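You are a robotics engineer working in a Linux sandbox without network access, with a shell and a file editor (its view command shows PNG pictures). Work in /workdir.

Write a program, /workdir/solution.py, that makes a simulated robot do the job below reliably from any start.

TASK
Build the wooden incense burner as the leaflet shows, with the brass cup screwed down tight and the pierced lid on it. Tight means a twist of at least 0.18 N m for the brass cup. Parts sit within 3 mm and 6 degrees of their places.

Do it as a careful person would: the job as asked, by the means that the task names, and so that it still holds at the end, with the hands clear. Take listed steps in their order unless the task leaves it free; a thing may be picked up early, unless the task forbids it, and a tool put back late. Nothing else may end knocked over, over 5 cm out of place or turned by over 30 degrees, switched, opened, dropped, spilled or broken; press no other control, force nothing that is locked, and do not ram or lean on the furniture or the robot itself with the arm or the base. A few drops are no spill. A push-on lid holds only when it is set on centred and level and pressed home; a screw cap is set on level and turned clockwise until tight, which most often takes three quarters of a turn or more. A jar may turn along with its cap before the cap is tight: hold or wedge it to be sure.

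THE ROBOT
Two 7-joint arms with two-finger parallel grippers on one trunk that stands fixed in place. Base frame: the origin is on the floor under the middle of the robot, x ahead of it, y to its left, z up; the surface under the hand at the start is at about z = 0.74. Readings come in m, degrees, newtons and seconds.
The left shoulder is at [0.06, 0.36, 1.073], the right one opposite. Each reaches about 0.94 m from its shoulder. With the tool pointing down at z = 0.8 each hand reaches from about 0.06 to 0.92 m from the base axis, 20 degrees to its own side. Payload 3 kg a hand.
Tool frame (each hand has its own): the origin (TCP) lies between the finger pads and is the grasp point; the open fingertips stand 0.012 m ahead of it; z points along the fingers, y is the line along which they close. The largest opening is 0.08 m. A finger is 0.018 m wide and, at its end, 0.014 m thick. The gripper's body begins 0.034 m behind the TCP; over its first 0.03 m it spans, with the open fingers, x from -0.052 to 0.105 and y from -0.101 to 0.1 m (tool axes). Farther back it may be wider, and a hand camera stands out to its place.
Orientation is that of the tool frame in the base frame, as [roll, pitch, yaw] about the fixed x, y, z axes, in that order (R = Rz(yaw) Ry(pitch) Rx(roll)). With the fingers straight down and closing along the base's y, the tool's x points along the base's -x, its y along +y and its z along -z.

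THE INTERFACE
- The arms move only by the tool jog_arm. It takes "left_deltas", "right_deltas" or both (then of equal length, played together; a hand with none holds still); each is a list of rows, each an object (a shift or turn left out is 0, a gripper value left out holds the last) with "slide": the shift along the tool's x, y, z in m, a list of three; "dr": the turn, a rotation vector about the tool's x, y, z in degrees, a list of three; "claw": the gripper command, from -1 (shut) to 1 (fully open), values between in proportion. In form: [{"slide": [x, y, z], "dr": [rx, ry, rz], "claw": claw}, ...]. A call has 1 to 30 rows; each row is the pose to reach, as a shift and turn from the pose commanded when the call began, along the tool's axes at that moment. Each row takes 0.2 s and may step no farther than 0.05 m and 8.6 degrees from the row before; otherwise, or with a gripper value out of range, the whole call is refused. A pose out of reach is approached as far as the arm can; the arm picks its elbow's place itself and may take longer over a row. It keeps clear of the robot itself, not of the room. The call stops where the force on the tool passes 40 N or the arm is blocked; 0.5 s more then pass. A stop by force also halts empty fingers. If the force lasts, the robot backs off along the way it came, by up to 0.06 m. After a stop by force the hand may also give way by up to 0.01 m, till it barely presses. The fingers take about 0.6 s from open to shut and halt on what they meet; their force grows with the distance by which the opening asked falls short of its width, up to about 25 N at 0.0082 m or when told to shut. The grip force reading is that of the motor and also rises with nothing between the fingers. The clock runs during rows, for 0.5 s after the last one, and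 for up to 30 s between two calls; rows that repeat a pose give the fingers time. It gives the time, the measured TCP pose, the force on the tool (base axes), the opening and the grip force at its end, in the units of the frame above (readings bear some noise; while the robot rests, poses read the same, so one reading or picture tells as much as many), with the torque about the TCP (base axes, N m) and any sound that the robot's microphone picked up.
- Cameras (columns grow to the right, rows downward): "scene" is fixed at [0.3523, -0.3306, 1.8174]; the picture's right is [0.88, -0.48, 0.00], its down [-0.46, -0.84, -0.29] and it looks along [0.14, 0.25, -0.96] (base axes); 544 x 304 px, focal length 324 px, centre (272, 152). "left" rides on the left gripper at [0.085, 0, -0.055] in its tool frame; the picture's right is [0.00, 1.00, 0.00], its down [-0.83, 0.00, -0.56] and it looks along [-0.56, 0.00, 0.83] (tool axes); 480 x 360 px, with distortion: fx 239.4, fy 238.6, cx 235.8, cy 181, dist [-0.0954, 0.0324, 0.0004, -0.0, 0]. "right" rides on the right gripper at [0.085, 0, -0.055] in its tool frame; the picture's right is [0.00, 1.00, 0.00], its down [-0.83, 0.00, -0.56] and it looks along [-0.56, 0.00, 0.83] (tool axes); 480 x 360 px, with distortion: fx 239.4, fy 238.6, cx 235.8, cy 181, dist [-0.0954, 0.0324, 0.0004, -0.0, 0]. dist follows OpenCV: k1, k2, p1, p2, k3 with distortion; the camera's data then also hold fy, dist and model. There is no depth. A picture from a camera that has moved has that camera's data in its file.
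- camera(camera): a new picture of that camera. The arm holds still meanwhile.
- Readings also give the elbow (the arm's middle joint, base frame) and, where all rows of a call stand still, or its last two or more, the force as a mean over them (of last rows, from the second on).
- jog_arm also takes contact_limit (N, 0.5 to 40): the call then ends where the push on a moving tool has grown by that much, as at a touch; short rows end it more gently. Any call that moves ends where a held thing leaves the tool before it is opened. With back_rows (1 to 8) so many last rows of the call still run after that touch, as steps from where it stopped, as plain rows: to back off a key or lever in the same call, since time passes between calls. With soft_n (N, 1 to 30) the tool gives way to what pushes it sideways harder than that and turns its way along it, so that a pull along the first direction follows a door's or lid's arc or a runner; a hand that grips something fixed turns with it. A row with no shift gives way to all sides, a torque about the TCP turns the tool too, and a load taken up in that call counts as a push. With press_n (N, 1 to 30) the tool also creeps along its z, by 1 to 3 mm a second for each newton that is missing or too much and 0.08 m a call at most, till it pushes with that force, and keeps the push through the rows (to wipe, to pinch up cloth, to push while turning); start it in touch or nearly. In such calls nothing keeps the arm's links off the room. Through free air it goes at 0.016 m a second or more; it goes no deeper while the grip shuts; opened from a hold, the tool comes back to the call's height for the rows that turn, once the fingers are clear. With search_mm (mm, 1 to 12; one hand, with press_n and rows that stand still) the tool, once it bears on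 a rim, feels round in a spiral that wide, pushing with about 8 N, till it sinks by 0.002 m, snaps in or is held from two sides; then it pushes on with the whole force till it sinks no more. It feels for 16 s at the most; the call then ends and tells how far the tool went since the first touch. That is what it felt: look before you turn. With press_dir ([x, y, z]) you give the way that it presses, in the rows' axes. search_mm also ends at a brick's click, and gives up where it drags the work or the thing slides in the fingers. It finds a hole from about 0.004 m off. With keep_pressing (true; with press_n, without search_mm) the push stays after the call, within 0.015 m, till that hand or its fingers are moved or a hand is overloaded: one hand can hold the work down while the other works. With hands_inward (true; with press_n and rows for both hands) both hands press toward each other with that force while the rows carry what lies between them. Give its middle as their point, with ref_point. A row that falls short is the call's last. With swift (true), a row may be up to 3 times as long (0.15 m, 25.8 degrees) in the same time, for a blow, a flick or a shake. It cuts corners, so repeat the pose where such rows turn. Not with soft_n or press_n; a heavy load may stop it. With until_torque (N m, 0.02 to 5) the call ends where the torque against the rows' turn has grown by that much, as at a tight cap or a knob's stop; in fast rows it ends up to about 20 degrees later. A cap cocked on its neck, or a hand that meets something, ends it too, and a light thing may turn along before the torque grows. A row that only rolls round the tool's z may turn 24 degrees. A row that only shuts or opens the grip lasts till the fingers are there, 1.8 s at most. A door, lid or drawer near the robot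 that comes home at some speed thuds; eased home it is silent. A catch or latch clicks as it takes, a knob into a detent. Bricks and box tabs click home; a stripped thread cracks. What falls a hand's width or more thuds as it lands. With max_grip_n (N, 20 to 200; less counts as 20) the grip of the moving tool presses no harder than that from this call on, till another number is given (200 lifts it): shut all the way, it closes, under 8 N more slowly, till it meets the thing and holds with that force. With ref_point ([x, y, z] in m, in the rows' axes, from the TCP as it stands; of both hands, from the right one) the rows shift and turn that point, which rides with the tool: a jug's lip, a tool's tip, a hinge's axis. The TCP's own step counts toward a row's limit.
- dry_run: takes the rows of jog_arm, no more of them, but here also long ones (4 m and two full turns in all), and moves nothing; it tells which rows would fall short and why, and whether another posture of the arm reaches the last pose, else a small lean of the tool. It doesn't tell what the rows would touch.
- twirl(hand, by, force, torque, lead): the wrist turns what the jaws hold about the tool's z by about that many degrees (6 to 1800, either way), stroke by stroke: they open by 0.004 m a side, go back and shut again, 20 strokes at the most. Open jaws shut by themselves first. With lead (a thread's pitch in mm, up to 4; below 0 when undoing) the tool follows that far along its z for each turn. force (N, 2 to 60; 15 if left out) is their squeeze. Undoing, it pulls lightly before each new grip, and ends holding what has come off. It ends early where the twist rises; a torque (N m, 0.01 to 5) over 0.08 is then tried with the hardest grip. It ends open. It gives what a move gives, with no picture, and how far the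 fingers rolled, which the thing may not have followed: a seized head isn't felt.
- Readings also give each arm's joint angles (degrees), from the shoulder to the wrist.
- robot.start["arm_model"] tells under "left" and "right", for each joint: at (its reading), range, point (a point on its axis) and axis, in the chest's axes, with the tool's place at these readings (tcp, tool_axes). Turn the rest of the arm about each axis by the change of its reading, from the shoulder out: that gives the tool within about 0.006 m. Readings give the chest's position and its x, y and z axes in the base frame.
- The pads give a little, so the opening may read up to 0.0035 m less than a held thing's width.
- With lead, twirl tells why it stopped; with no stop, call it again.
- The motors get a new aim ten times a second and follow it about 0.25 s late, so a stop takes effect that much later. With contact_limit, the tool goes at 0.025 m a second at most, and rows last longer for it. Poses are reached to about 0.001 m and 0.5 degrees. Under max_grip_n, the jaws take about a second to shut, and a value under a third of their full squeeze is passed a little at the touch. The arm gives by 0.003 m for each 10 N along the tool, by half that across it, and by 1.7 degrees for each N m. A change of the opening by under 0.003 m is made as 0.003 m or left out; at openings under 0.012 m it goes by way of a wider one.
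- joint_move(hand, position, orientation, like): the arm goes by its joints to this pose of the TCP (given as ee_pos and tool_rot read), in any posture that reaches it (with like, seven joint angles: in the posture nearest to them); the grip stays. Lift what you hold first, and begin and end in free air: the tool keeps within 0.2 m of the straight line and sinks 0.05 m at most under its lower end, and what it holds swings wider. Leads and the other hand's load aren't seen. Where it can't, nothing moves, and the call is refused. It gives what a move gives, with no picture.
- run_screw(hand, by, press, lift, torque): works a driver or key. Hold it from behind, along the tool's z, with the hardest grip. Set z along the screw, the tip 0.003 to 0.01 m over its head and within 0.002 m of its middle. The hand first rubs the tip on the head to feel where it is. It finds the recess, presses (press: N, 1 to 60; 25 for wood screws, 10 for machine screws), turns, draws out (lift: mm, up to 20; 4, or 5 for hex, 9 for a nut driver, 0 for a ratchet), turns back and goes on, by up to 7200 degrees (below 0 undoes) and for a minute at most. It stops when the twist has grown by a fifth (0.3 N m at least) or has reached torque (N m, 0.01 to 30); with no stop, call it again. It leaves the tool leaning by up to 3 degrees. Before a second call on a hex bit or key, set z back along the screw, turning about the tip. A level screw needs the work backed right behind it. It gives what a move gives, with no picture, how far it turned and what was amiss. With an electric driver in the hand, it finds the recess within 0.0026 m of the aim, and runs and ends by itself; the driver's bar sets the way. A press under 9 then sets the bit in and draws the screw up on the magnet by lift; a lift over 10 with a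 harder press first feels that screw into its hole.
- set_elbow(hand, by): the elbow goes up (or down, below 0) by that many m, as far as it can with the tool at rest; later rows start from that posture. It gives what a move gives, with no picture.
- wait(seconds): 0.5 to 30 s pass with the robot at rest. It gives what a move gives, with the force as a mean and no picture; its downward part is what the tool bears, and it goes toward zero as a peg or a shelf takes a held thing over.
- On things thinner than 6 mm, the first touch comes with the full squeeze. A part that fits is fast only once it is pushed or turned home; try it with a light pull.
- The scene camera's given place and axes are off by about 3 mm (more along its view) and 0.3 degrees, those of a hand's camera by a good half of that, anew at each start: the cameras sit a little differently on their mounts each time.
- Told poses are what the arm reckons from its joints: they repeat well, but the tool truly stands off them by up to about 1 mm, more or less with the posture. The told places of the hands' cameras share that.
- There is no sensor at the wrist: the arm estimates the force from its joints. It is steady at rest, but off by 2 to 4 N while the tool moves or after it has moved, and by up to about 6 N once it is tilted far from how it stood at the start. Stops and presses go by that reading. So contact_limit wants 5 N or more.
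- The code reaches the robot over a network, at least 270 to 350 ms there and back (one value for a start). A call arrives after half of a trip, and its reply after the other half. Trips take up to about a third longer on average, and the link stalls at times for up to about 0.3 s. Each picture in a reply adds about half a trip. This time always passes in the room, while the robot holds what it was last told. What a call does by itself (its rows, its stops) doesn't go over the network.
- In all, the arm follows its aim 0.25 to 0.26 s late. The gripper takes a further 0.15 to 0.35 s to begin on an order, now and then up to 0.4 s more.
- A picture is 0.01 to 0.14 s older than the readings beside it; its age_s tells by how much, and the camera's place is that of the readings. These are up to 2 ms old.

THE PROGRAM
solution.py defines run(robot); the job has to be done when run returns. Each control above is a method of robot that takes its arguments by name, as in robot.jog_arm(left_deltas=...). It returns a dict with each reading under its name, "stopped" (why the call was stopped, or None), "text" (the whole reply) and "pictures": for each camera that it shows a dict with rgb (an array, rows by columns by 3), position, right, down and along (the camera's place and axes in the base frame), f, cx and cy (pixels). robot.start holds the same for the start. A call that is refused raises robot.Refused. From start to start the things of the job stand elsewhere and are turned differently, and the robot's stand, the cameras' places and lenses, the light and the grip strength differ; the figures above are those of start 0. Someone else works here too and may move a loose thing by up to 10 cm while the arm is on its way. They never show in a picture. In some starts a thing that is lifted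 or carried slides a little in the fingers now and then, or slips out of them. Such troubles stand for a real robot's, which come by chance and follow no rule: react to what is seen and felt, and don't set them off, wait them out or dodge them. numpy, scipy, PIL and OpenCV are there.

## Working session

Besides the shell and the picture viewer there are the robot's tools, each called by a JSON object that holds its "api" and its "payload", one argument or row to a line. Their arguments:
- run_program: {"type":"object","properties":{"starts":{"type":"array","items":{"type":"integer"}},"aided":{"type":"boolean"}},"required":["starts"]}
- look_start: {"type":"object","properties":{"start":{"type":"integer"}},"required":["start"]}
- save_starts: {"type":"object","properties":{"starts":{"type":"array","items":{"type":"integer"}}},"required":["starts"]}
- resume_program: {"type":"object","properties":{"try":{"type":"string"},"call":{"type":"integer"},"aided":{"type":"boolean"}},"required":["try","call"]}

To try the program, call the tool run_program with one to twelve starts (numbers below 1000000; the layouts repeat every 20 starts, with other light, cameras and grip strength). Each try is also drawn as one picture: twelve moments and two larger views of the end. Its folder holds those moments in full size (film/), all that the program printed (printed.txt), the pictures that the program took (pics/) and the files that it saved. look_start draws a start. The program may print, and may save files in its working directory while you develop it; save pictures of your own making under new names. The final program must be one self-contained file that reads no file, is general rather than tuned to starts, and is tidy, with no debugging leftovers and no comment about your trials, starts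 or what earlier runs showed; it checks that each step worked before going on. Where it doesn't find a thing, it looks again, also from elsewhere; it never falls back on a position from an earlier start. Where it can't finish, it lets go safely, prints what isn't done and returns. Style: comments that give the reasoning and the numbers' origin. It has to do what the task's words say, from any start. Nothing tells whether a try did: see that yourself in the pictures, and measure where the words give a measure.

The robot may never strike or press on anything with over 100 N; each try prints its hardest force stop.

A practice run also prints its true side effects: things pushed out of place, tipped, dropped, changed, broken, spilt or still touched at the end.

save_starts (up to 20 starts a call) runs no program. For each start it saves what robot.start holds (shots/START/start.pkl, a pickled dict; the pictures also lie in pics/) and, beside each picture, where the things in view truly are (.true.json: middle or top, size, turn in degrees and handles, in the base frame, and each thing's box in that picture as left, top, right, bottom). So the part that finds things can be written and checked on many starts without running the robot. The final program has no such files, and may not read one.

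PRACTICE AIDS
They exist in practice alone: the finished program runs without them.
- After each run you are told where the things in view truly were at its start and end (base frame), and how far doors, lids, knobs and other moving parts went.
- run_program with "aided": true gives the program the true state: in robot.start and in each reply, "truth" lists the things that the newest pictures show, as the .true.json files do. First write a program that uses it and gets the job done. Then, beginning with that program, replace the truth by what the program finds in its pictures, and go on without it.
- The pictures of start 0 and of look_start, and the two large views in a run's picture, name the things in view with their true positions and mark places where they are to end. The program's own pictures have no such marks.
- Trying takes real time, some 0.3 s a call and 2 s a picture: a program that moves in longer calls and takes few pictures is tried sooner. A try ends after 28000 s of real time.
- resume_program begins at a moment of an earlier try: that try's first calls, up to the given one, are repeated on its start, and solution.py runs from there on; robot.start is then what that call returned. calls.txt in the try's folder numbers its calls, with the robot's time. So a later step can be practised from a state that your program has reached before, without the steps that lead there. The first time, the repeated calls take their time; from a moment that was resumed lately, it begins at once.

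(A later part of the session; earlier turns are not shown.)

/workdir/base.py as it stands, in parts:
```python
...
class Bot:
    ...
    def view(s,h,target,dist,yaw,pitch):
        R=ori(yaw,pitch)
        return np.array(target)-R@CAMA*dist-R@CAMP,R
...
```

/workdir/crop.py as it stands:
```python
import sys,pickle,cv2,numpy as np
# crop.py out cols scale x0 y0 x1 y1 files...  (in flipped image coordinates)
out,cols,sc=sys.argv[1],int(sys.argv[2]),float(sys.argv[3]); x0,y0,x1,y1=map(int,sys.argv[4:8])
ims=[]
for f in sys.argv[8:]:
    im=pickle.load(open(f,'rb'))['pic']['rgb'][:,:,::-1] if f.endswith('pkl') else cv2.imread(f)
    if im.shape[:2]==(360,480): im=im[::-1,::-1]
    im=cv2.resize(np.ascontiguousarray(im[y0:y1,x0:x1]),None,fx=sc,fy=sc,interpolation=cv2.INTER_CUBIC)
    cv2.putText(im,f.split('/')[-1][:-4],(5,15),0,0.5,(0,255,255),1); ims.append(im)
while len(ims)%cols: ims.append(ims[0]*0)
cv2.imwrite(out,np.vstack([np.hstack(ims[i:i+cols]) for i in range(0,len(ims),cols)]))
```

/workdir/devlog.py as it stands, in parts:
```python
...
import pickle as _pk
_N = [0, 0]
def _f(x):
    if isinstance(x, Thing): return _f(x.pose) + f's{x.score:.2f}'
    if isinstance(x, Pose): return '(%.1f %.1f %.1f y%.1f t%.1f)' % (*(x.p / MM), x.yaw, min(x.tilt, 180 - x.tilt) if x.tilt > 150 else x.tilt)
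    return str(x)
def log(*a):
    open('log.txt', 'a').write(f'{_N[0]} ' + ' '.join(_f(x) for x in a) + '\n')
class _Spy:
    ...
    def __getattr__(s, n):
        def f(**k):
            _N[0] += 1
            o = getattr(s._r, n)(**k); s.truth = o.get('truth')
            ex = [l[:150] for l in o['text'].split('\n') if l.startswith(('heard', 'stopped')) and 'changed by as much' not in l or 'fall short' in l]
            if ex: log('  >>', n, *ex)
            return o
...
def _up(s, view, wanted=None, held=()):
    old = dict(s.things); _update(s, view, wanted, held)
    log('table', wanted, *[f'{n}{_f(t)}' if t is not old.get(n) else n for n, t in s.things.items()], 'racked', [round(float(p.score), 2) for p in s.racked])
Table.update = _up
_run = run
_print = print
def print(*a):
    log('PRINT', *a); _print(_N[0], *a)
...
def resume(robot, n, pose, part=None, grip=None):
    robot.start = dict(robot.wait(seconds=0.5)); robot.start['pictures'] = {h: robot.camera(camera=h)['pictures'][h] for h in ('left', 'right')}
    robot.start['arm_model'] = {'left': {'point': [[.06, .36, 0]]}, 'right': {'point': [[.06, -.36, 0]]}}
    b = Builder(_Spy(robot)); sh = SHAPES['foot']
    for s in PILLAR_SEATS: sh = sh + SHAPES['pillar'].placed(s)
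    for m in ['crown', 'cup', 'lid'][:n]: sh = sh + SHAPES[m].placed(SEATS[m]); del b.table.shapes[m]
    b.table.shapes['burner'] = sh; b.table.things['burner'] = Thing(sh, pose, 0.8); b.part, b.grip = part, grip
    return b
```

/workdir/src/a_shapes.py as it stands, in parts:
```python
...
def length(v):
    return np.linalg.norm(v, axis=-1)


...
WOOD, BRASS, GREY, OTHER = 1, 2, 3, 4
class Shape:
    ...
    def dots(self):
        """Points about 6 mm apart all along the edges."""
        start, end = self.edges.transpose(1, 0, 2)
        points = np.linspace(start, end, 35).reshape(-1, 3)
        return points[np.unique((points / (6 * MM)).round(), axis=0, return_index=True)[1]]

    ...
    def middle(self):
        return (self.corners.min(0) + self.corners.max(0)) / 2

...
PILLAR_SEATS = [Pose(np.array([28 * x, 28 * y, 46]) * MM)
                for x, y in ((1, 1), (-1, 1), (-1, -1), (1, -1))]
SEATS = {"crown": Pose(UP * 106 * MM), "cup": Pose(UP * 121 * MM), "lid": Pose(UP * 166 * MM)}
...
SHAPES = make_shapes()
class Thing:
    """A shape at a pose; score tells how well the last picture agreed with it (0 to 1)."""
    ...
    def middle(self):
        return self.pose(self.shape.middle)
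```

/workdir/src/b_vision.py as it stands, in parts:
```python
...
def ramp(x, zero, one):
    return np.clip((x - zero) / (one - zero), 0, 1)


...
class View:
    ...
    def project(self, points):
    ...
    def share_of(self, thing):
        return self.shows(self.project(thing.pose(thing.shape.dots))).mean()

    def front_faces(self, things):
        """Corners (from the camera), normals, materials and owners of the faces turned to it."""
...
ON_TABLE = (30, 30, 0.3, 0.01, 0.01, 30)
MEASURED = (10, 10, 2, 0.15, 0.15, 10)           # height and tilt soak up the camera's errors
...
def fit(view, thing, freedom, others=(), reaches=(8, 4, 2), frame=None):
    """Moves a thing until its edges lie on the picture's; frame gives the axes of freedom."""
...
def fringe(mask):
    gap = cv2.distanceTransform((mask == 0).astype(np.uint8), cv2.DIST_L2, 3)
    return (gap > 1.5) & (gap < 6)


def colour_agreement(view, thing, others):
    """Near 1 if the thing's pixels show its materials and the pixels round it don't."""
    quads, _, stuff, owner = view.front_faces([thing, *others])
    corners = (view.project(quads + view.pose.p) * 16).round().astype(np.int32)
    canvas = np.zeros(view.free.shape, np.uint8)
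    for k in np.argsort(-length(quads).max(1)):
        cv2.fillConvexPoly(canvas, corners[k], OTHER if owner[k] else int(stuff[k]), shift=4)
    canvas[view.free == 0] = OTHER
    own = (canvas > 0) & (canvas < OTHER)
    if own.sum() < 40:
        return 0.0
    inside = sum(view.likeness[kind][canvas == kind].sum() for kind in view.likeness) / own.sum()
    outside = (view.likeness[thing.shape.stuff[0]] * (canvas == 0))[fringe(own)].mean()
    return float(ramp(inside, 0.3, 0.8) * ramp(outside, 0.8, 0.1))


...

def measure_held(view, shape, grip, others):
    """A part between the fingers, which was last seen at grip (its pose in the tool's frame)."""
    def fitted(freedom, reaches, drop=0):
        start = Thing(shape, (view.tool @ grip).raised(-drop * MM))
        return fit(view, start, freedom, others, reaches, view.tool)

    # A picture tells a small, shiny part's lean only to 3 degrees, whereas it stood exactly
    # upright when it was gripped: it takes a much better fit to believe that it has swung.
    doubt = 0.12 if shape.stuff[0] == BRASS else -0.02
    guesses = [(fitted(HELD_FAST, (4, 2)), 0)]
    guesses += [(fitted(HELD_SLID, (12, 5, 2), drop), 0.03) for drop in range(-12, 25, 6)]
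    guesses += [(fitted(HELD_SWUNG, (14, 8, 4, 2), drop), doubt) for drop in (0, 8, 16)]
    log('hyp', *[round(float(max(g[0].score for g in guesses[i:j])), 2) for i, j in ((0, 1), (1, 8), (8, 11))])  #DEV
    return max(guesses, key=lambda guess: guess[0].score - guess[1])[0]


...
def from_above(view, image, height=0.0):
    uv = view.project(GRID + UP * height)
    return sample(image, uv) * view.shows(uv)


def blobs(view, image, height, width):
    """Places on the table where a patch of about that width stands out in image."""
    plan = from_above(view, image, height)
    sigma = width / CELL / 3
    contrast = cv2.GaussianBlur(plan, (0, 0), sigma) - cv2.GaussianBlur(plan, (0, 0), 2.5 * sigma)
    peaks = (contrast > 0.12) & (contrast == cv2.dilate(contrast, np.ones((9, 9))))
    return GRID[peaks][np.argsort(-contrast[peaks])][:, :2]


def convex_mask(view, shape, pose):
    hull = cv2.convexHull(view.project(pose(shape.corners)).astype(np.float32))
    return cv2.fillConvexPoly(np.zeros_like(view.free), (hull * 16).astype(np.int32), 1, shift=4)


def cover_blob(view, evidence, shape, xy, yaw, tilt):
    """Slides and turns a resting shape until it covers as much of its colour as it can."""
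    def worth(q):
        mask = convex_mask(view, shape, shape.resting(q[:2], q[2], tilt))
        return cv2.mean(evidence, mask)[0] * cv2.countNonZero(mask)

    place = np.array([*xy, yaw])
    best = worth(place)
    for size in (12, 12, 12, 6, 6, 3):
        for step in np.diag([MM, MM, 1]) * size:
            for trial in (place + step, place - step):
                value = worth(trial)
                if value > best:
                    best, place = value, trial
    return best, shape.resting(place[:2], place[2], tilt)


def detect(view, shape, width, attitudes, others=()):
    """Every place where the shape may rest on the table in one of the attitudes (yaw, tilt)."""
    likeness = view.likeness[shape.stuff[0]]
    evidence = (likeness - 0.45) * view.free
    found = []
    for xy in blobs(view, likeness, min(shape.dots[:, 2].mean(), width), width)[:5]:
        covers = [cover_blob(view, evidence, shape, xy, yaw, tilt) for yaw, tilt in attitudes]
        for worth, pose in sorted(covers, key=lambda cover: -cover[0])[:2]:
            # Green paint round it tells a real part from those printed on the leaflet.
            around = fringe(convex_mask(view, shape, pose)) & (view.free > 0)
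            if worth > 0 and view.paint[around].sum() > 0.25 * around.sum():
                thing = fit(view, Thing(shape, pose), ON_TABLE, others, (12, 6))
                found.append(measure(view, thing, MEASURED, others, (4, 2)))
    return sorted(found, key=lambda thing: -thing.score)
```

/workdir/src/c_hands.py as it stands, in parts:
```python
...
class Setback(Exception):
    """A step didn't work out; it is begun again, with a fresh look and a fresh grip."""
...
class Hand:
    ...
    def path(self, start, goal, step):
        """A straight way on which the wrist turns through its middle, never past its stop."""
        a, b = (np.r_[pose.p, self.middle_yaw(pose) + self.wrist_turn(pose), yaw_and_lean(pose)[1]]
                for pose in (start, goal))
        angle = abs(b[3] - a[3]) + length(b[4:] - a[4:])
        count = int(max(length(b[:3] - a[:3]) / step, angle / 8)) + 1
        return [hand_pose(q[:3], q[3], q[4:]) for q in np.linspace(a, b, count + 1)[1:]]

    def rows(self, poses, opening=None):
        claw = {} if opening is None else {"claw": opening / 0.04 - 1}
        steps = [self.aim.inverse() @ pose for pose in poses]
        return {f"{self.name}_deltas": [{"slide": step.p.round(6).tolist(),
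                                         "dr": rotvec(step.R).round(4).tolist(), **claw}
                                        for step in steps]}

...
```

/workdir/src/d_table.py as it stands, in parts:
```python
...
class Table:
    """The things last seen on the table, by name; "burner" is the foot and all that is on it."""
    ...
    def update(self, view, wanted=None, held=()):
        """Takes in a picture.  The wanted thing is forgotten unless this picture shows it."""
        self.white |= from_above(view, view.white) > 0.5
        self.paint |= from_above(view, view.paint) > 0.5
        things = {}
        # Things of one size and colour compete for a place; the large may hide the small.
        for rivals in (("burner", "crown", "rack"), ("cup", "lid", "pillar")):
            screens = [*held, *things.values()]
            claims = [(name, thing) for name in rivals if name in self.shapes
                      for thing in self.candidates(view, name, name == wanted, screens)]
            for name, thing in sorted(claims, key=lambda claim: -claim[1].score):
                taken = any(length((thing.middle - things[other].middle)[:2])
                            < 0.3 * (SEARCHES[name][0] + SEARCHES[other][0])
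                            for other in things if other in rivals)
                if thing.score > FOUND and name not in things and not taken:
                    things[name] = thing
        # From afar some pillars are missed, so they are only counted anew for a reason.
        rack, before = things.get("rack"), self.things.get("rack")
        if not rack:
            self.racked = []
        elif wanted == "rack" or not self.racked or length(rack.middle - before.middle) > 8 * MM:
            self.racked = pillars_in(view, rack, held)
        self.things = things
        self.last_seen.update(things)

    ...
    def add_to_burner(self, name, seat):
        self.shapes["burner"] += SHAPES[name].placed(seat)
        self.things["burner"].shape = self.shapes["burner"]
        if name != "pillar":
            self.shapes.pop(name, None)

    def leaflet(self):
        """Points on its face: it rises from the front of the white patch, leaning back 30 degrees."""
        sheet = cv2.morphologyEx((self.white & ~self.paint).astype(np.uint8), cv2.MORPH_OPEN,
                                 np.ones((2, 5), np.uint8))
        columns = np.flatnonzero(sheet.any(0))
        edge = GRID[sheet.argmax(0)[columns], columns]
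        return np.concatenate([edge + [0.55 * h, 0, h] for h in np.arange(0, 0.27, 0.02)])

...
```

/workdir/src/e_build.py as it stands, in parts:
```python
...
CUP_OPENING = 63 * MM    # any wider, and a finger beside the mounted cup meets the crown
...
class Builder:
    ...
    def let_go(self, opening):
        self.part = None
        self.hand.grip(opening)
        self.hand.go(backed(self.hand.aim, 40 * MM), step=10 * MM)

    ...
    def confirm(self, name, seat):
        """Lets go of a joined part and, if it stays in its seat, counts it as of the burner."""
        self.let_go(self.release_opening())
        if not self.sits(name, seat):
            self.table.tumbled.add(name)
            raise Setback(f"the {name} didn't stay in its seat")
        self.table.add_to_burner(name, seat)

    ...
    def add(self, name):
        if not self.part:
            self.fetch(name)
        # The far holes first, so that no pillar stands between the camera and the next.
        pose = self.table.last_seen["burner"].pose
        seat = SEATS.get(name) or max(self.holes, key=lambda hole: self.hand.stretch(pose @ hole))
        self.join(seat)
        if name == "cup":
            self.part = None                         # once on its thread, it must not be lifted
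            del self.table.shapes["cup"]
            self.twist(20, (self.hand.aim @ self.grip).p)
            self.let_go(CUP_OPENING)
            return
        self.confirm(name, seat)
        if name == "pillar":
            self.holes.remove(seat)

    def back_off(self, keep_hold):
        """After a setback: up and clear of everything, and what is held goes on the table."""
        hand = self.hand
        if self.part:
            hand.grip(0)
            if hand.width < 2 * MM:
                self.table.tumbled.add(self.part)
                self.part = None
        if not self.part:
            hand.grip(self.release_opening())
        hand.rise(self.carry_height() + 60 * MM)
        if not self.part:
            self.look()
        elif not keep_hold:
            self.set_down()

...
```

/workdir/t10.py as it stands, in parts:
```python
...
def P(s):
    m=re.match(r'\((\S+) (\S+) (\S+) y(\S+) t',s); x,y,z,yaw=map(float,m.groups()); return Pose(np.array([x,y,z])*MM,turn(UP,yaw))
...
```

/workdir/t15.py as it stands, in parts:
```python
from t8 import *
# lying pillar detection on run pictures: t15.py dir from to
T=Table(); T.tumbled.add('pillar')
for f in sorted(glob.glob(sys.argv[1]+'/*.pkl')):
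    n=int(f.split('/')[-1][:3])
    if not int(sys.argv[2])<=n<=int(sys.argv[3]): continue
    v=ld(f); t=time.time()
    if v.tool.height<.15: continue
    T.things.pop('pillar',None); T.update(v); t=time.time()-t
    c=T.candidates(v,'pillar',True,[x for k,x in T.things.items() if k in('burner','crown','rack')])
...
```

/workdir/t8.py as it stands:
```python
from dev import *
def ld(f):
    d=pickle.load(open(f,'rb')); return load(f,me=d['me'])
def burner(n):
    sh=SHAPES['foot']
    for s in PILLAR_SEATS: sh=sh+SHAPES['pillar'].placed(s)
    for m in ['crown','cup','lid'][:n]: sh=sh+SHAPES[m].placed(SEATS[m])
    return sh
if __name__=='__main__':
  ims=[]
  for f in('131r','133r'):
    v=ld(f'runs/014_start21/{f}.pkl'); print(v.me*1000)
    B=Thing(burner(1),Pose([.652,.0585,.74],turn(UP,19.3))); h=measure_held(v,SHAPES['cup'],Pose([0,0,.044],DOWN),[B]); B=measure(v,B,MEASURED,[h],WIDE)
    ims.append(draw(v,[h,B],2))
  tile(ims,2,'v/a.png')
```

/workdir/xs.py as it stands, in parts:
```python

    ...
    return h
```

View /workdir/v/a.png

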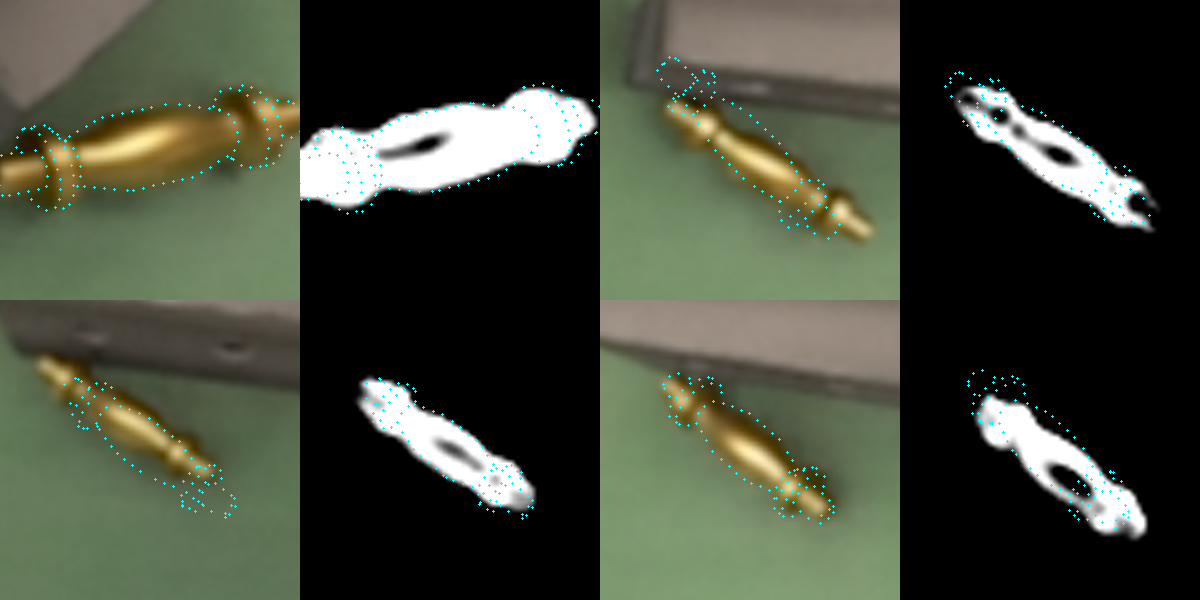

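```bash
cd /workdir && export OMP_NUM_THREADS=1 OPENBLAS_NUM_THREADS=1; python - <<'E'
p='src/b_vision.py'; s=open(p).read()
a=s.index('def colour_agreement'); b=s.index('def measure_held')
s=s[:a]+'''def silhouettes(view, things):
    """A picture of the first thing's materials, with OTHER for the rest and for the fingers."""
    quads, _, stuff, owner = view.front_faces(things)
    corners = (view.project(quads + view.pose.p) * 16).round().astype(np.int32)
    canvas = np.zeros(view.free.shape, np.uint8)
    for k in np.argsort(-length(quads).max(1)):
        cv2.fillConvexPoly(canvas, corners[k], OTHER if owner[k] else int(stuff[k]), shift=4)
    canvas[view.free == 0] = OTHER
    return canvas


def colour_agreement(view, thing, others):
    """Near 1 if the thing's pixels show its materials and the pixels round it don't."""
    canvas = silhouettes(view, [thing, *others])
    own = (canvas > 0) & (canvas < OTHER)
    if own.sum() < 40:
        return 0.0
    inside = sum(view.likeness[kind][canvas == kind].sum() for kind in view.likeness) / own.sum()
    outside = (view.likeness[thing.shape.stuff[0]] * (canvas == 0))[fringe(own)].mean()
    return float(ramp(inside, 0.3, 0.8) * ramp(outside, 0.8, 0.1))


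def measure(view, thing, freedom, others=(), reaches=(8, 4, 2)):
    """A fit whose score also counts the colours and how much of the thing is in the picture."""
    thing = fit(view, thing, freedom, others, reaches)
    if thing.score:
        thing.score *= colour_agreement(view, thing, others) * ramp(view.share_of(thing), 0.1, 0.4)
    return thing


'''+s[b:]
s=s.replace('''    peaks = (contrast > 0.12) & (contrast == cv2.dilate(contrast, np.ones((9, 9))))
''','''    near_paint = cv2.GaussianBlur(from_above(view, view.paint, height), (0, 0), 2.5 * sigma) > 0.1
    peaks = near_paint & (contrast > 0.12) & (contrast == cv2.dilate(contrast, np.ones((9, 9))))
''')
s=s.replace('for size in (12, 12, 12, 6, 6, 3):','for size in (12, 12, 12, 6, 6, 3, 3, 1.5, 1.5):')
a=s.index('def detect(')
s=s[:a]+'''def detect(view, shape, width, attitudes, others=()):
    """Every place where the shape may rest on the table in one of the attitudes (yaw, tilt)."""
    likeness = view.likeness[shape.stuff[0]]
    unexplained = view.free
    if others:
        unexplained = cv2.dilate(silhouettes(view, others), np.ones((5, 5), np.uint8)) == 0
    evidence = (likeness - 0.45) * unexplained
    found = []
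    for xy in blobs(view, likeness * unexplained, min(shape.dots[:, 2].mean(), width / 2), width)[:5]:
        covers = [cover_blob(view, evidence, shape, xy, yaw, tilt) for yaw, tilt in attitudes]
        for worth, pose in sorted(covers, key=lambda cover: -cover[0])[:3]:
            # Green paint round it tells a real part from those printed on the leaflet.
            mask = convex_mask(view, shape, pose)
            around = fringe(mask) & (unexplained > 0)
            if worth > 0 and view.paint[around].sum() > 0.25 * around.sum():
                rough = Thing(shape, pose)
                found += [measure(view, start, MEASURED, others, (4, 2))
                          for start in (rough, fit(view, rough, ON_TABLE, others, (12, 6)))]
                # On a thing this small in the picture, gleams outshine edges: go by colour.
                if 150 < (mask * unexplained).sum() and mask.sum() < 1200:
                    found.append(Thing(shape, pose, 0.55 * colour_agreement(view, rough, others)))
    return sorted(found, key=lambda thing: -thing.score)


'''
open(p,'w').write(s)
p='src/d_table.py'; s=open(p).read()
s=s.replace('''("cup", "lid", "pillar")):''','''("cup", "lid"), ("pillar",)):''')
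open(p,'w').write(s)
E
python t15.py runs/018_start42 62 90 .541 .239; python t15.py runs/018_start46 34 60 .81 -.105; cat t4.py
```

```text
66 1.5s vis True d 0.28 [([0.72, -0.13], 0, 0.55), ([0.54, 0.24], 90, 0.55), ([0.54, 0.24], 90, 0.55)]
71 1.3s vis True d 0.39 [([0.63, 0.63], 90, 0.45), ([0.63, 0.63], 90, 0.45), ([0.63, 0.63], 90, 0.45)]
73 1.7s vis True d 0.44 [([0.54, 0.24], 90, 0.25), ([0.54, 0.24], 90, 0.25), ([0.54, 0.24], 90, 0.25)]
75 1.0s vis True d 0.40 [([0.54, 0.24], 90, 0.52), ([0.54, 0.24], 90, 0.52), ([0.54, 0.24], 90, 0.51)]
77 1.4s vis True d 0.42 [([0.7, -0.06], 90, 0.55), ([0.7, -0.06], 90, 0.55), ([0.73, 0.01], 90, 0.55)]
80 1.3s vis True d 0.50 [([0.72, -0.02], 90, 0.55), ([0.72, -0.02], 90, 0.55), ([0.72, -0.02], 90, 0.55)]
82 1.7s vis True d 0.61 [([0.55, -0.64], 90, 0.5), ([0.55, -0.64], 90, 0.5), ([0.55, -0.64], 90, 0.48)]
84 1.7s vis False d 0.69 [([0.76, 0.11], 90, 0.55), ([0.76, 0.11], 90, 0.55), ([0.77, 0.12], 90, 0.55)]
86 1.2s vis False d 0.75 [([0.63, -0.38], 90, 0.27), ([0.63, -0.38], 90, 0.27), ([0.63, -0.38], 90, 0.27)]
88 1.4s vis False d 0.57 [([0.72, 0.08], 90, 0.55), ([0.72, 0.08], 90, 0.55), ([0.72, 0.08], 90, 0.55)]
37 1.0s vis True d 0.53 [([0.81, -0.11], 90, 0.44), ([0.81, -0.11], 90, 0.42), ([0.81, -0.11], 90, 0.34)]
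39 1.6s vis True d 0.50 [([0.81, -0.11], 90, 0.5), ([0.81, -0.1], 90, 0.49), ([0.81, -0.11], 90, 0.48)]
43 0.9s vis False d 0.57 [([0.78, -0.24], 90, 0.25), ([0.78, -0.24], 90, 0.25), ([0.78, -0.24], 90, 0.25)]
53 1.7s vis True d 0.49 [([0.52, -0.59], 90, 0.5), ([0.52, -0.59], 90, 0.5), ([0.52, -0.59], 90, 0.47)]
57 1.8s vis False d 0.53 [([0.43, -0.28], 90, 0.45), ([0.44, -0.28], 90, 0.42), ([0.44, -0.28], 90, 0.42)]
60 1.6s vis True d 0.56 [([0.81, -0.11], 90, 0.37), ([0.81, -0.11], 90, 0.36), ([0.81, -0.11], 90, 0.36)]
from dev import *
from cal2 import views
V=views()
K={'foot':(0.11,[(0,0),(30,0),(60,0)]),'crown':(0.11,[(0,0),(30,0),(60,0)]),'rack':(0.1,[(a,0) for a in(0,45,90,135)]),'cup':(0.05,[(0,0)]),'lid':(0.05,[(0,0)])}
V=[v for v in V if os.path.basename(v.f)[:2] in('sv','s0','ca') or 'p0over' in v.f]
for s in range(20):
    for h in('left','right'):
        v=loadstart(s,h); v.T=truthings(json.load(open(f'shots/{s}/pics/000_scene.true.json'))['things']); v.f=f'shot/{s}{h}'; V.append(v)
pickle.dump([v.f for v in V],open('/tmp/f.pkl','wb'))
ims=[]
for n,(w,att) in K.items():
    hit=[];miss=[];fal=[];err=[];t0=time.time()
    for v in V:
        T=[t for t in v.T if t.name==n]
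        if not T: continue
        t=T[0]; shown=v.shows(v.project(t.pose(t.shape.corners))).mean()
        D=detect(v,SHAPES[n],w,att)
        per={'foot':90,'crown':90,'rack':180}.get(n)
        ok=[d for d in D if length(d.pose.p-t.pose.p)<0.012 and (not per or abs(wrap(d.pose.yaw-t.pose.yaw,per))<6)]
        if shown>0.8:
            if ok: hit.append((round(ok[0].score,2),v.f)); err.append((ok[0].pose.p-t.pose.p)*1000)
            else: miss.append(v.f[5:]); len(miss)<4 and ims.append(draw(v,D[:1] or [t],2,130,n+' MISS'))
        bad=[d for d in D if d not in ok]
        if bad: d=bad[0]; near=min(v.T,key=lambda o:length(o.pose.p-d.pose.p)); fal.append((round(d.score,2),v.f[5:],near.name,round(length(near.pose.p-d.pose.p),3),v,d))
    print(n,'hits',len(hit),np.percentile([h[0] for h in hit],[0,10,50]),'err',np.mean(err,0),np.std(err,0),'miss',miss,'t',round((time.time()-t0)/len(V),2))
    print('   false',[' '.join(map(str,f[:4])) for f in sorted(fal)[::-1][:4]])
    ims+=[draw(f[4],[f[5]],2,130,f'{n} {f[0]}') for f in sorted(fal)[::-1][:4]]
tile(ims,7,'v/a.png')
```

```bash
cd /workdir && export OMP_NUM_THREADS=1 OPENBLAS_NUM_THREADS=1; python - <<'E'
p='src/b_vision.py'; s=open(p).read()
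a=s.index('            # Green paint round it')
s=s[:a]+'''            # Green paint round it tells a real part from those printed on the leaflet.
            mask = convex_mask(view, shape, pose)
            around = fringe(mask) & (unexplained > 0)
            on_paint = view.paint[around].sum() / max(around.sum(), 1)
            if worth > 0 and on_paint > 0.25:
                rough = Thing(shape, pose)
                found += [measure(view, start, MEASURED, others, (4, 2))
                          for start in (rough, fit(view, rough, ON_TABLE, others, (12, 6)))]
                # On a pillar 10 pixels wide, gleams outshine the edges: its colour has to do.
                if width < 0.04 and length(pose.p - view.pose.p) < 0.48:
                    rough.score = (0.52 * colour_agreement(view, rough, others)
                                   * ramp(on_paint, 0.4, 0.7)
                                   * ramp(unexplained[mask > 0].mean(), 0.3, 0.6))
                    found.append(rough)
    return sorted(found, key=lambda thing: -thing.score)


'''
open(p,'w').write(s)
E
cat > t17.py <<'E'
from t10 import *
# replay table looks with everything tumbled: list differences to the log and any loose pillar
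for d in sys.argv[1:]:
    F=lambda n:glob.glob(f'{d}/{int(n):03d}?.pkl')[0]
    T=Table(); T.tumbled={'pillar','cup','lid'}; held=None; out=[]; ts=[]
    for l in open(d+'/log.txt'):
        m=re.match(r'(\d+) held (\w+) (\([^)]*\))',l)
        if m: held=(m.group(1),Thing(SHAPES[m.group(2)],P(m.group(3))))
        m=re.match(r'(\d+) grip (\w+)',l)
        if m: T.things.pop(m.group(2),None)
        m=re.match(r'(\d+) sits (\w+) (\([^)]*\))s\S+ (\([^)]*\))s(\S+)',l)
        if m and float(m.group(5))>.4:
            n=m.group(2); b=T.things['burner'].pose
            T.add_to_burner(n,SEATS.get(n) or min(PILLAR_SEATS,key=lambda s:length((b@s).p-P(m.group(4)).p)))
        m=re.match(r'(\d+) table (\w+)',l)
        if m:
            v=ld(F(m.group(1))); T.things.pop('pillar',None); t=time.time()
            T.update(v,m.group(2),[held[1]] if held and held[0]==m.group(1) else []); ts.append(time.time()-t)
            for n,p in re.findall(r'(\w+)(\([^)]*\))',l):
                if n not in T.things: out.append(f'{m.group(1)}:no {n}')
                elif length(T.things[n].pose.p-P(p).p)>.006: out.append(f'{m.group(1)}:{n} off t{T.things[n].pose.tilt:.0f}')
            if 'pillar' in T.things: p=T.things['pillar']; out.append(f'{m.group(1)}:pillar{p.middle[:2].round(2)} t{p.pose.tilt:.0f} s{p.score:.2f} d{length(p.middle-v.pose.p):.2f}')
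    print(d[9:],len(ts),'%.1fs'%np.mean(ts),out)
E
(python t17.py runs/018_start{40,44,45,47} > v/o0.txt & python t17.py runs/018_start{49,51,52,55,42} > v/o1.txt; wait); cat v/o0.txt v/o1.txt
```

```text
start40 20 1.9s ['134:rack off t0']
start44 21 1.8s ['178:pillar[ 0.43 -0.01] t90 s0.54 d0.39']
start45 18 2.2s []
start47 17 1.8s []
start49 26 1.7s ['90:cup off t90']
start51 49 2.6s []
start52 18 1.7s ['3:no cup']
start55 20 1.2s ['270:pillar[ 0.72 -0.08] t90 s0.49 d0.53']
start42 26 2.5s ['66:pillar[0.54 0.24] t90 s0.55 d0.28', '75:pillar[0.54 0.24] t90 s0.50 d0.40']
```

```bash
cd /workdir && python - <<'E'
p='src/d_table.py'; s=open(p).read()
s=s.replace('''        if name != "pillar":
            self.shapes.pop(name, None)
''','')
open(p,'w').write(s)
p='src/e_build.py'; s=open(p).read()
a=s.index('        if name == "cup":\n            self.part = None '); b=s.index('    def back_off')
s=s[:a]+'''        if name == "cup":
            self.let_go(CUP_OPENING)                 # it is confirmed once it is screwed down
        else:
            self.confirm(name, seat)
        if name == "pillar":
            self.holes.remove(seat)
        if name != "pillar" or not self.holes:
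            del self.table.shapes[name]              # none is left to be looked for

'''+s[b:]
open(p,'w').write(s)
E
cat > xi.py <<'E'

# drop injection
FR = (0.0, 0.55); WHICH = {('pillar', 0), ('pillar', 3), ('crown', 0), ('cup', 0), ('lid', 0)}
_cnt = {}; _arm = [None]; _rng = [None]
_hover = Builder.hover_at
def _h(s, seat):
    if _rng[0] is None: _rng[0] = np.random.default_rng(int(abs(s.hands[0].robot.start['left_ee_pos'][0]) * 1e4 + s.hands[0].robot.start['pictures']['left']['rgb'].sum() % 1000))
    k = _cnt[s.part] = _cnt.get(s.part, -1) + 1
    if (s.part, k) in WHICH: _arm[0] = _rng[0].uniform(*FR)
    return _hover(s, seat)
Builder.hover_at = _h
_go = Hand.go
def _g(s, goal, opening=None, step=0.04, **o):
    if _arm[0] is None or step != 0.03: return _go(s, goal, opening, step, **o)
    poses = s.path(s.aim, goal, step); k = min(int(_arm[0] * len(poses)), len(poses) - 1); _arm[0] = None
    poses = poses[:k + 3]; rows = s.rows(poses)
    for r in list(rows.values())[0][max(k - 1, 0):]: r['claw'] = (s.width + .005) / .04 - 1
    s.reply = s.robot.jog_arm(**rows); s.aim = poses[-1]; log('INJECT', k, s.pose)
    raise Setback("the part slipped out of the fingers")
Hand.go = _g
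E
python - <<'E'
p='/workdir/devlog.py'; s=open(p).read()
s=s.replace("""    log('table', wanted, *[f'{n}{_f(t)}' if t is not old.get(n) else n for n, t in s.things.items()], 'racked', [round(float(p.score), 2) for p in s.racked])""","""    log('table', wanted, *[f'{n}{_f(t)}' if t is not old.get(n) else n for n, t in s.things.items()], 'racked', [round(float(p.score), 2) for p in s.racked])
    odd = [(t['name'].split()[-1], t['centre'], t['yaw'], t['tilt']) for t in _T[0] or [] if t['name'].split()[-1] in s.tumbled and t['name'].split()[-1] in s.shapes and t['centre'][2] not in (.791, .821)]
    if odd: log('truth', *odd)""").replace("_N = [0, 0]","_N = [0, 0]; _T = [None]").replace("s.truth = o.get('truth')","s.truth = _T[0] = o.get('truth')")
s=s.replace("b.table.things['burner'] = Thing(sh, pose, 0.8)","b.table.things['burner'] = b.table.last_seen['burner'] = Thing(sh, pose, 0.8)")
open(p,'w').write(s)
E
./build.sh xi.py
```

```text
1523 solution.py
```

{"api": "run_program", "payload": {
  "starts": [45,47],
  "aided": true
}}

```text
start 45: the program ran to its end; ended at 347 s after 203 calls; force stops 0; side effects: burner pillar was dropped, not set down; burner pillar was dropped, not set down; picture: runs/027_start45/film.png
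truly, at the start (base frame, m): burner foot middle [0.52, 0.033, 0.806], turned 152.0 degrees; brass pillar middle [0.66, 0.332, 0.791], turned -94.0 degrees; brass pillar middle [0.656, 0.286, 0.791], turned -94.0 degrees; brass pillar middle [0.653, 0.24, 0.791], turned -94.0 degrees; brass pillar middle [0.65, 0.194, 0.791], turned -94.0 degrees; burner crown middle [0.636, -0.223, 0.77], turned 86.0 degrees; pierced lid middle [0.66, -0.098, 0.766], turned 96.0 degrees; brass cup middle [0.649, 0.042, 0.766], turned 94.0 degrees; pillar rack middle [0.655, 0.263, 0.753], turned -94.0 degrees; leaflet middle [0.837, 0.129, 0.873], turned -97.0 degrees
truly, at the end (base frame, m): burner foot middle [0.52, 0.033, 0.806], turned 152.0 degrees; brass pillar middle [0.531, -0.004, 0.821], turned -128.0 degrees; brass pillar middle [0.656, 0.286, 0.791], turned -94.0 degrees; brass pillar middle [0.536, 0.123, 0.752], turned -38.0 degrees; brass pillar middle [0.558, 0.045, 0.821], turned -60.0 degrees; burner crown middle [0.636, -0.223, 0.77], turned 86.0 degrees; pierced lid middle [0.66, -0.098, 0.766], turned 96.0 degrees; brass cup middle [0.649, 0.042, 0.766], turned 94.0 degrees; pillar rack middle [0.655, 0.263, 0.753], turned -94.0 degrees
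18 Setback: the part slipped out of the fingers.
72 Setback: the left hand didn't get through (out of reach).
153 Setback: the part slipped out of the fingers.
162 Setback: the pillar isn't where it was.
171 Setback: the pillar isn't where it was.
180 Setback: the pillar isn't where it was.
189 Setback: the pillar isn't where it was.
198 Setback: the pillar isn't where it was.
203 Not done: put on pillar, put on pillar, put on crown, put on cup, screw cup tight, put on lid.

start 47: the program ran to its end; ended at 456 s after 235 calls; force stops 0; side effects: burner pillar was dropped, not set down; burner pillar was dropped, not set down; picture: runs/027_start47/film.png
truly, at the start (base frame, m): burner foot middle [0.531, 0.044, 0.806], turned 3.0 degrees; brass pillar middle [0.686, 0.344, 0.791], turned -98.0 degrees; brass pillar middle [0.679, 0.298, 0.791], turned -98.0 degrees; brass pillar middle [0.673, 0.253, 0.791], turned -98.0 degrees; brass pillar middle [0.667, 0.207, 0.791], turned -98.0 degrees; burner crown middle [0.573, -0.17, 0.77], turned 145.0 degrees; pierced lid middle [0.791, -0.333, 0.766], turned 12.0 degrees; brass cup middle [0.708, -0.193, 0.766], turned 121.0 degrees; pillar rack middle [0.676, 0.276, 0.753], turned -98.0 degrees; leaflet middle [0.899, -0.042, 0.873], turned -91.0 degrees
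truly, at the end (base frame, m): burner foot middle [0.53, 0.044, 0.806], turned 3.0 degrees; brass pillar middle [0.492, 0.23, 0.748], turned -119.0 degrees; brass pillar middle [0.556, 0.073, 0.821], turned -74.0 degrees; brass pillar middle [0.559, 0.018, 0.821], turned -119.0 degrees; brass pillar middle [0.494, 0.316, 0.748], turned -123.0 degrees; burner crown middle [0.573, -0.17, 0.77], turned 145.0 degrees; pierced lid middle [0.791, -0.333, 0.766], turned 12.0 degrees; brass cup middle [0.708, -0.193, 0.766], turned 121.0 degrees; pillar rack middle [0.676, 0.276, 0.753], turned -98.0 degrees
18 Setback: the part slipped out of the fingers.
25 Setback: neither hand has a free way to the pillar.
103 Setback: the part slipped out of the fingers.
112 Setback: the pillar isn't where it was.
138 Setback: the pillar is nowhere to be seen.
194 Setback: the pillar isn't where it was.
205 Setback: the pillar isn't where it was.
230 Setback: the pillar isn't where it was.
235 Not done: put on pillar, put on pillar, put on crown, put on cup, screw cup tight, put on lid.
```

```bash
cd /workdir && ls && wc -l src/*.py && cat build.sh && cat xi.py
```

```text
__pycache__
aided.py
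base.py
build.sh
cal1.py
cal2.py
cal3.py
cal4.py
cams.pkl
crop.py
dev.py
devlog.py
geo.py
lay.py
mont.py
pics
runs
shots
solution.py
src
src_ctx2
start0
t1.py
t10.py
t11.py
t12.py
t13.py
t14.py
t15.py
t16.py
t17.py
t2.py
t3.py
t4.py
t5.py
t6.py
t7.py
t8.py
t9.py
v
x1.py
xi.py
xs.py
  262 src/a_shapes.py
  358 src/b_vision.py
  170 src/c_hands.py
  148 src/d_table.py
  517 src/e_build.py
 1455 total
#!/bin/bash
# build.sh [final]  : dev build has log.txt + pkl pictures; final strips #DEV lines
cd /workdir
if [ "$1" = final ]; then cat src/*.py | grep -v '#DEV$' > solution.py; else cat src/*.py devlog.py $1 > solution.py; fi
python -m py_compile solution.py && wc -l solution.py

# drop injection
FR = (0.0, 0.55); WHICH = {('pillar', 0), ('pillar', 3), ('crown', 0), ('cup', 0), ('lid', 0)}
_cnt = {}; _arm = [None]; _rng = [None]
_hover = Builder.hover_at
def _h(s, seat):
    if _rng[0] is None: _rng[0] = np.random.default_rng(int(abs(s.hands[0].robot.start['left_ee_pos'][0]) * 1e4 + s.hands[0].robot.start['pictures']['left']['rgb'].sum() % 1000))
    k = _cnt[s.part] = _cnt.get(s.part, -1) + 1
    if (s.part, k) in WHICH: _arm[0] = _rng[0].uniform(*FR)
    return _hover(s, seat)
Builder.hover_at = _h
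_go = Hand.go
def _g(s, goal, opening=None, step=0.04, **o):
    if _arm[0] is None or step != 0.03: return _go(s, goal, opening, step, **o)
    poses = s.path(s.aim, goal, step); k = min(int(_arm[0] * len(poses)), len(poses) - 1); _arm[0] = None
    poses = poses[:k + 3]; rows = s.rows(poses)
    for r in list(rows.values())[0][max(k - 1, 0):]: r['claw'] = (s.width + .005) / .04 - 1
    s.reply = s.robot.jog_arm(**rows); s.aim = poses[-1]; log('INJECT', k, s.pose)
    raise Setback("the part slipped out of the fingers")
Hand.go = _g
```

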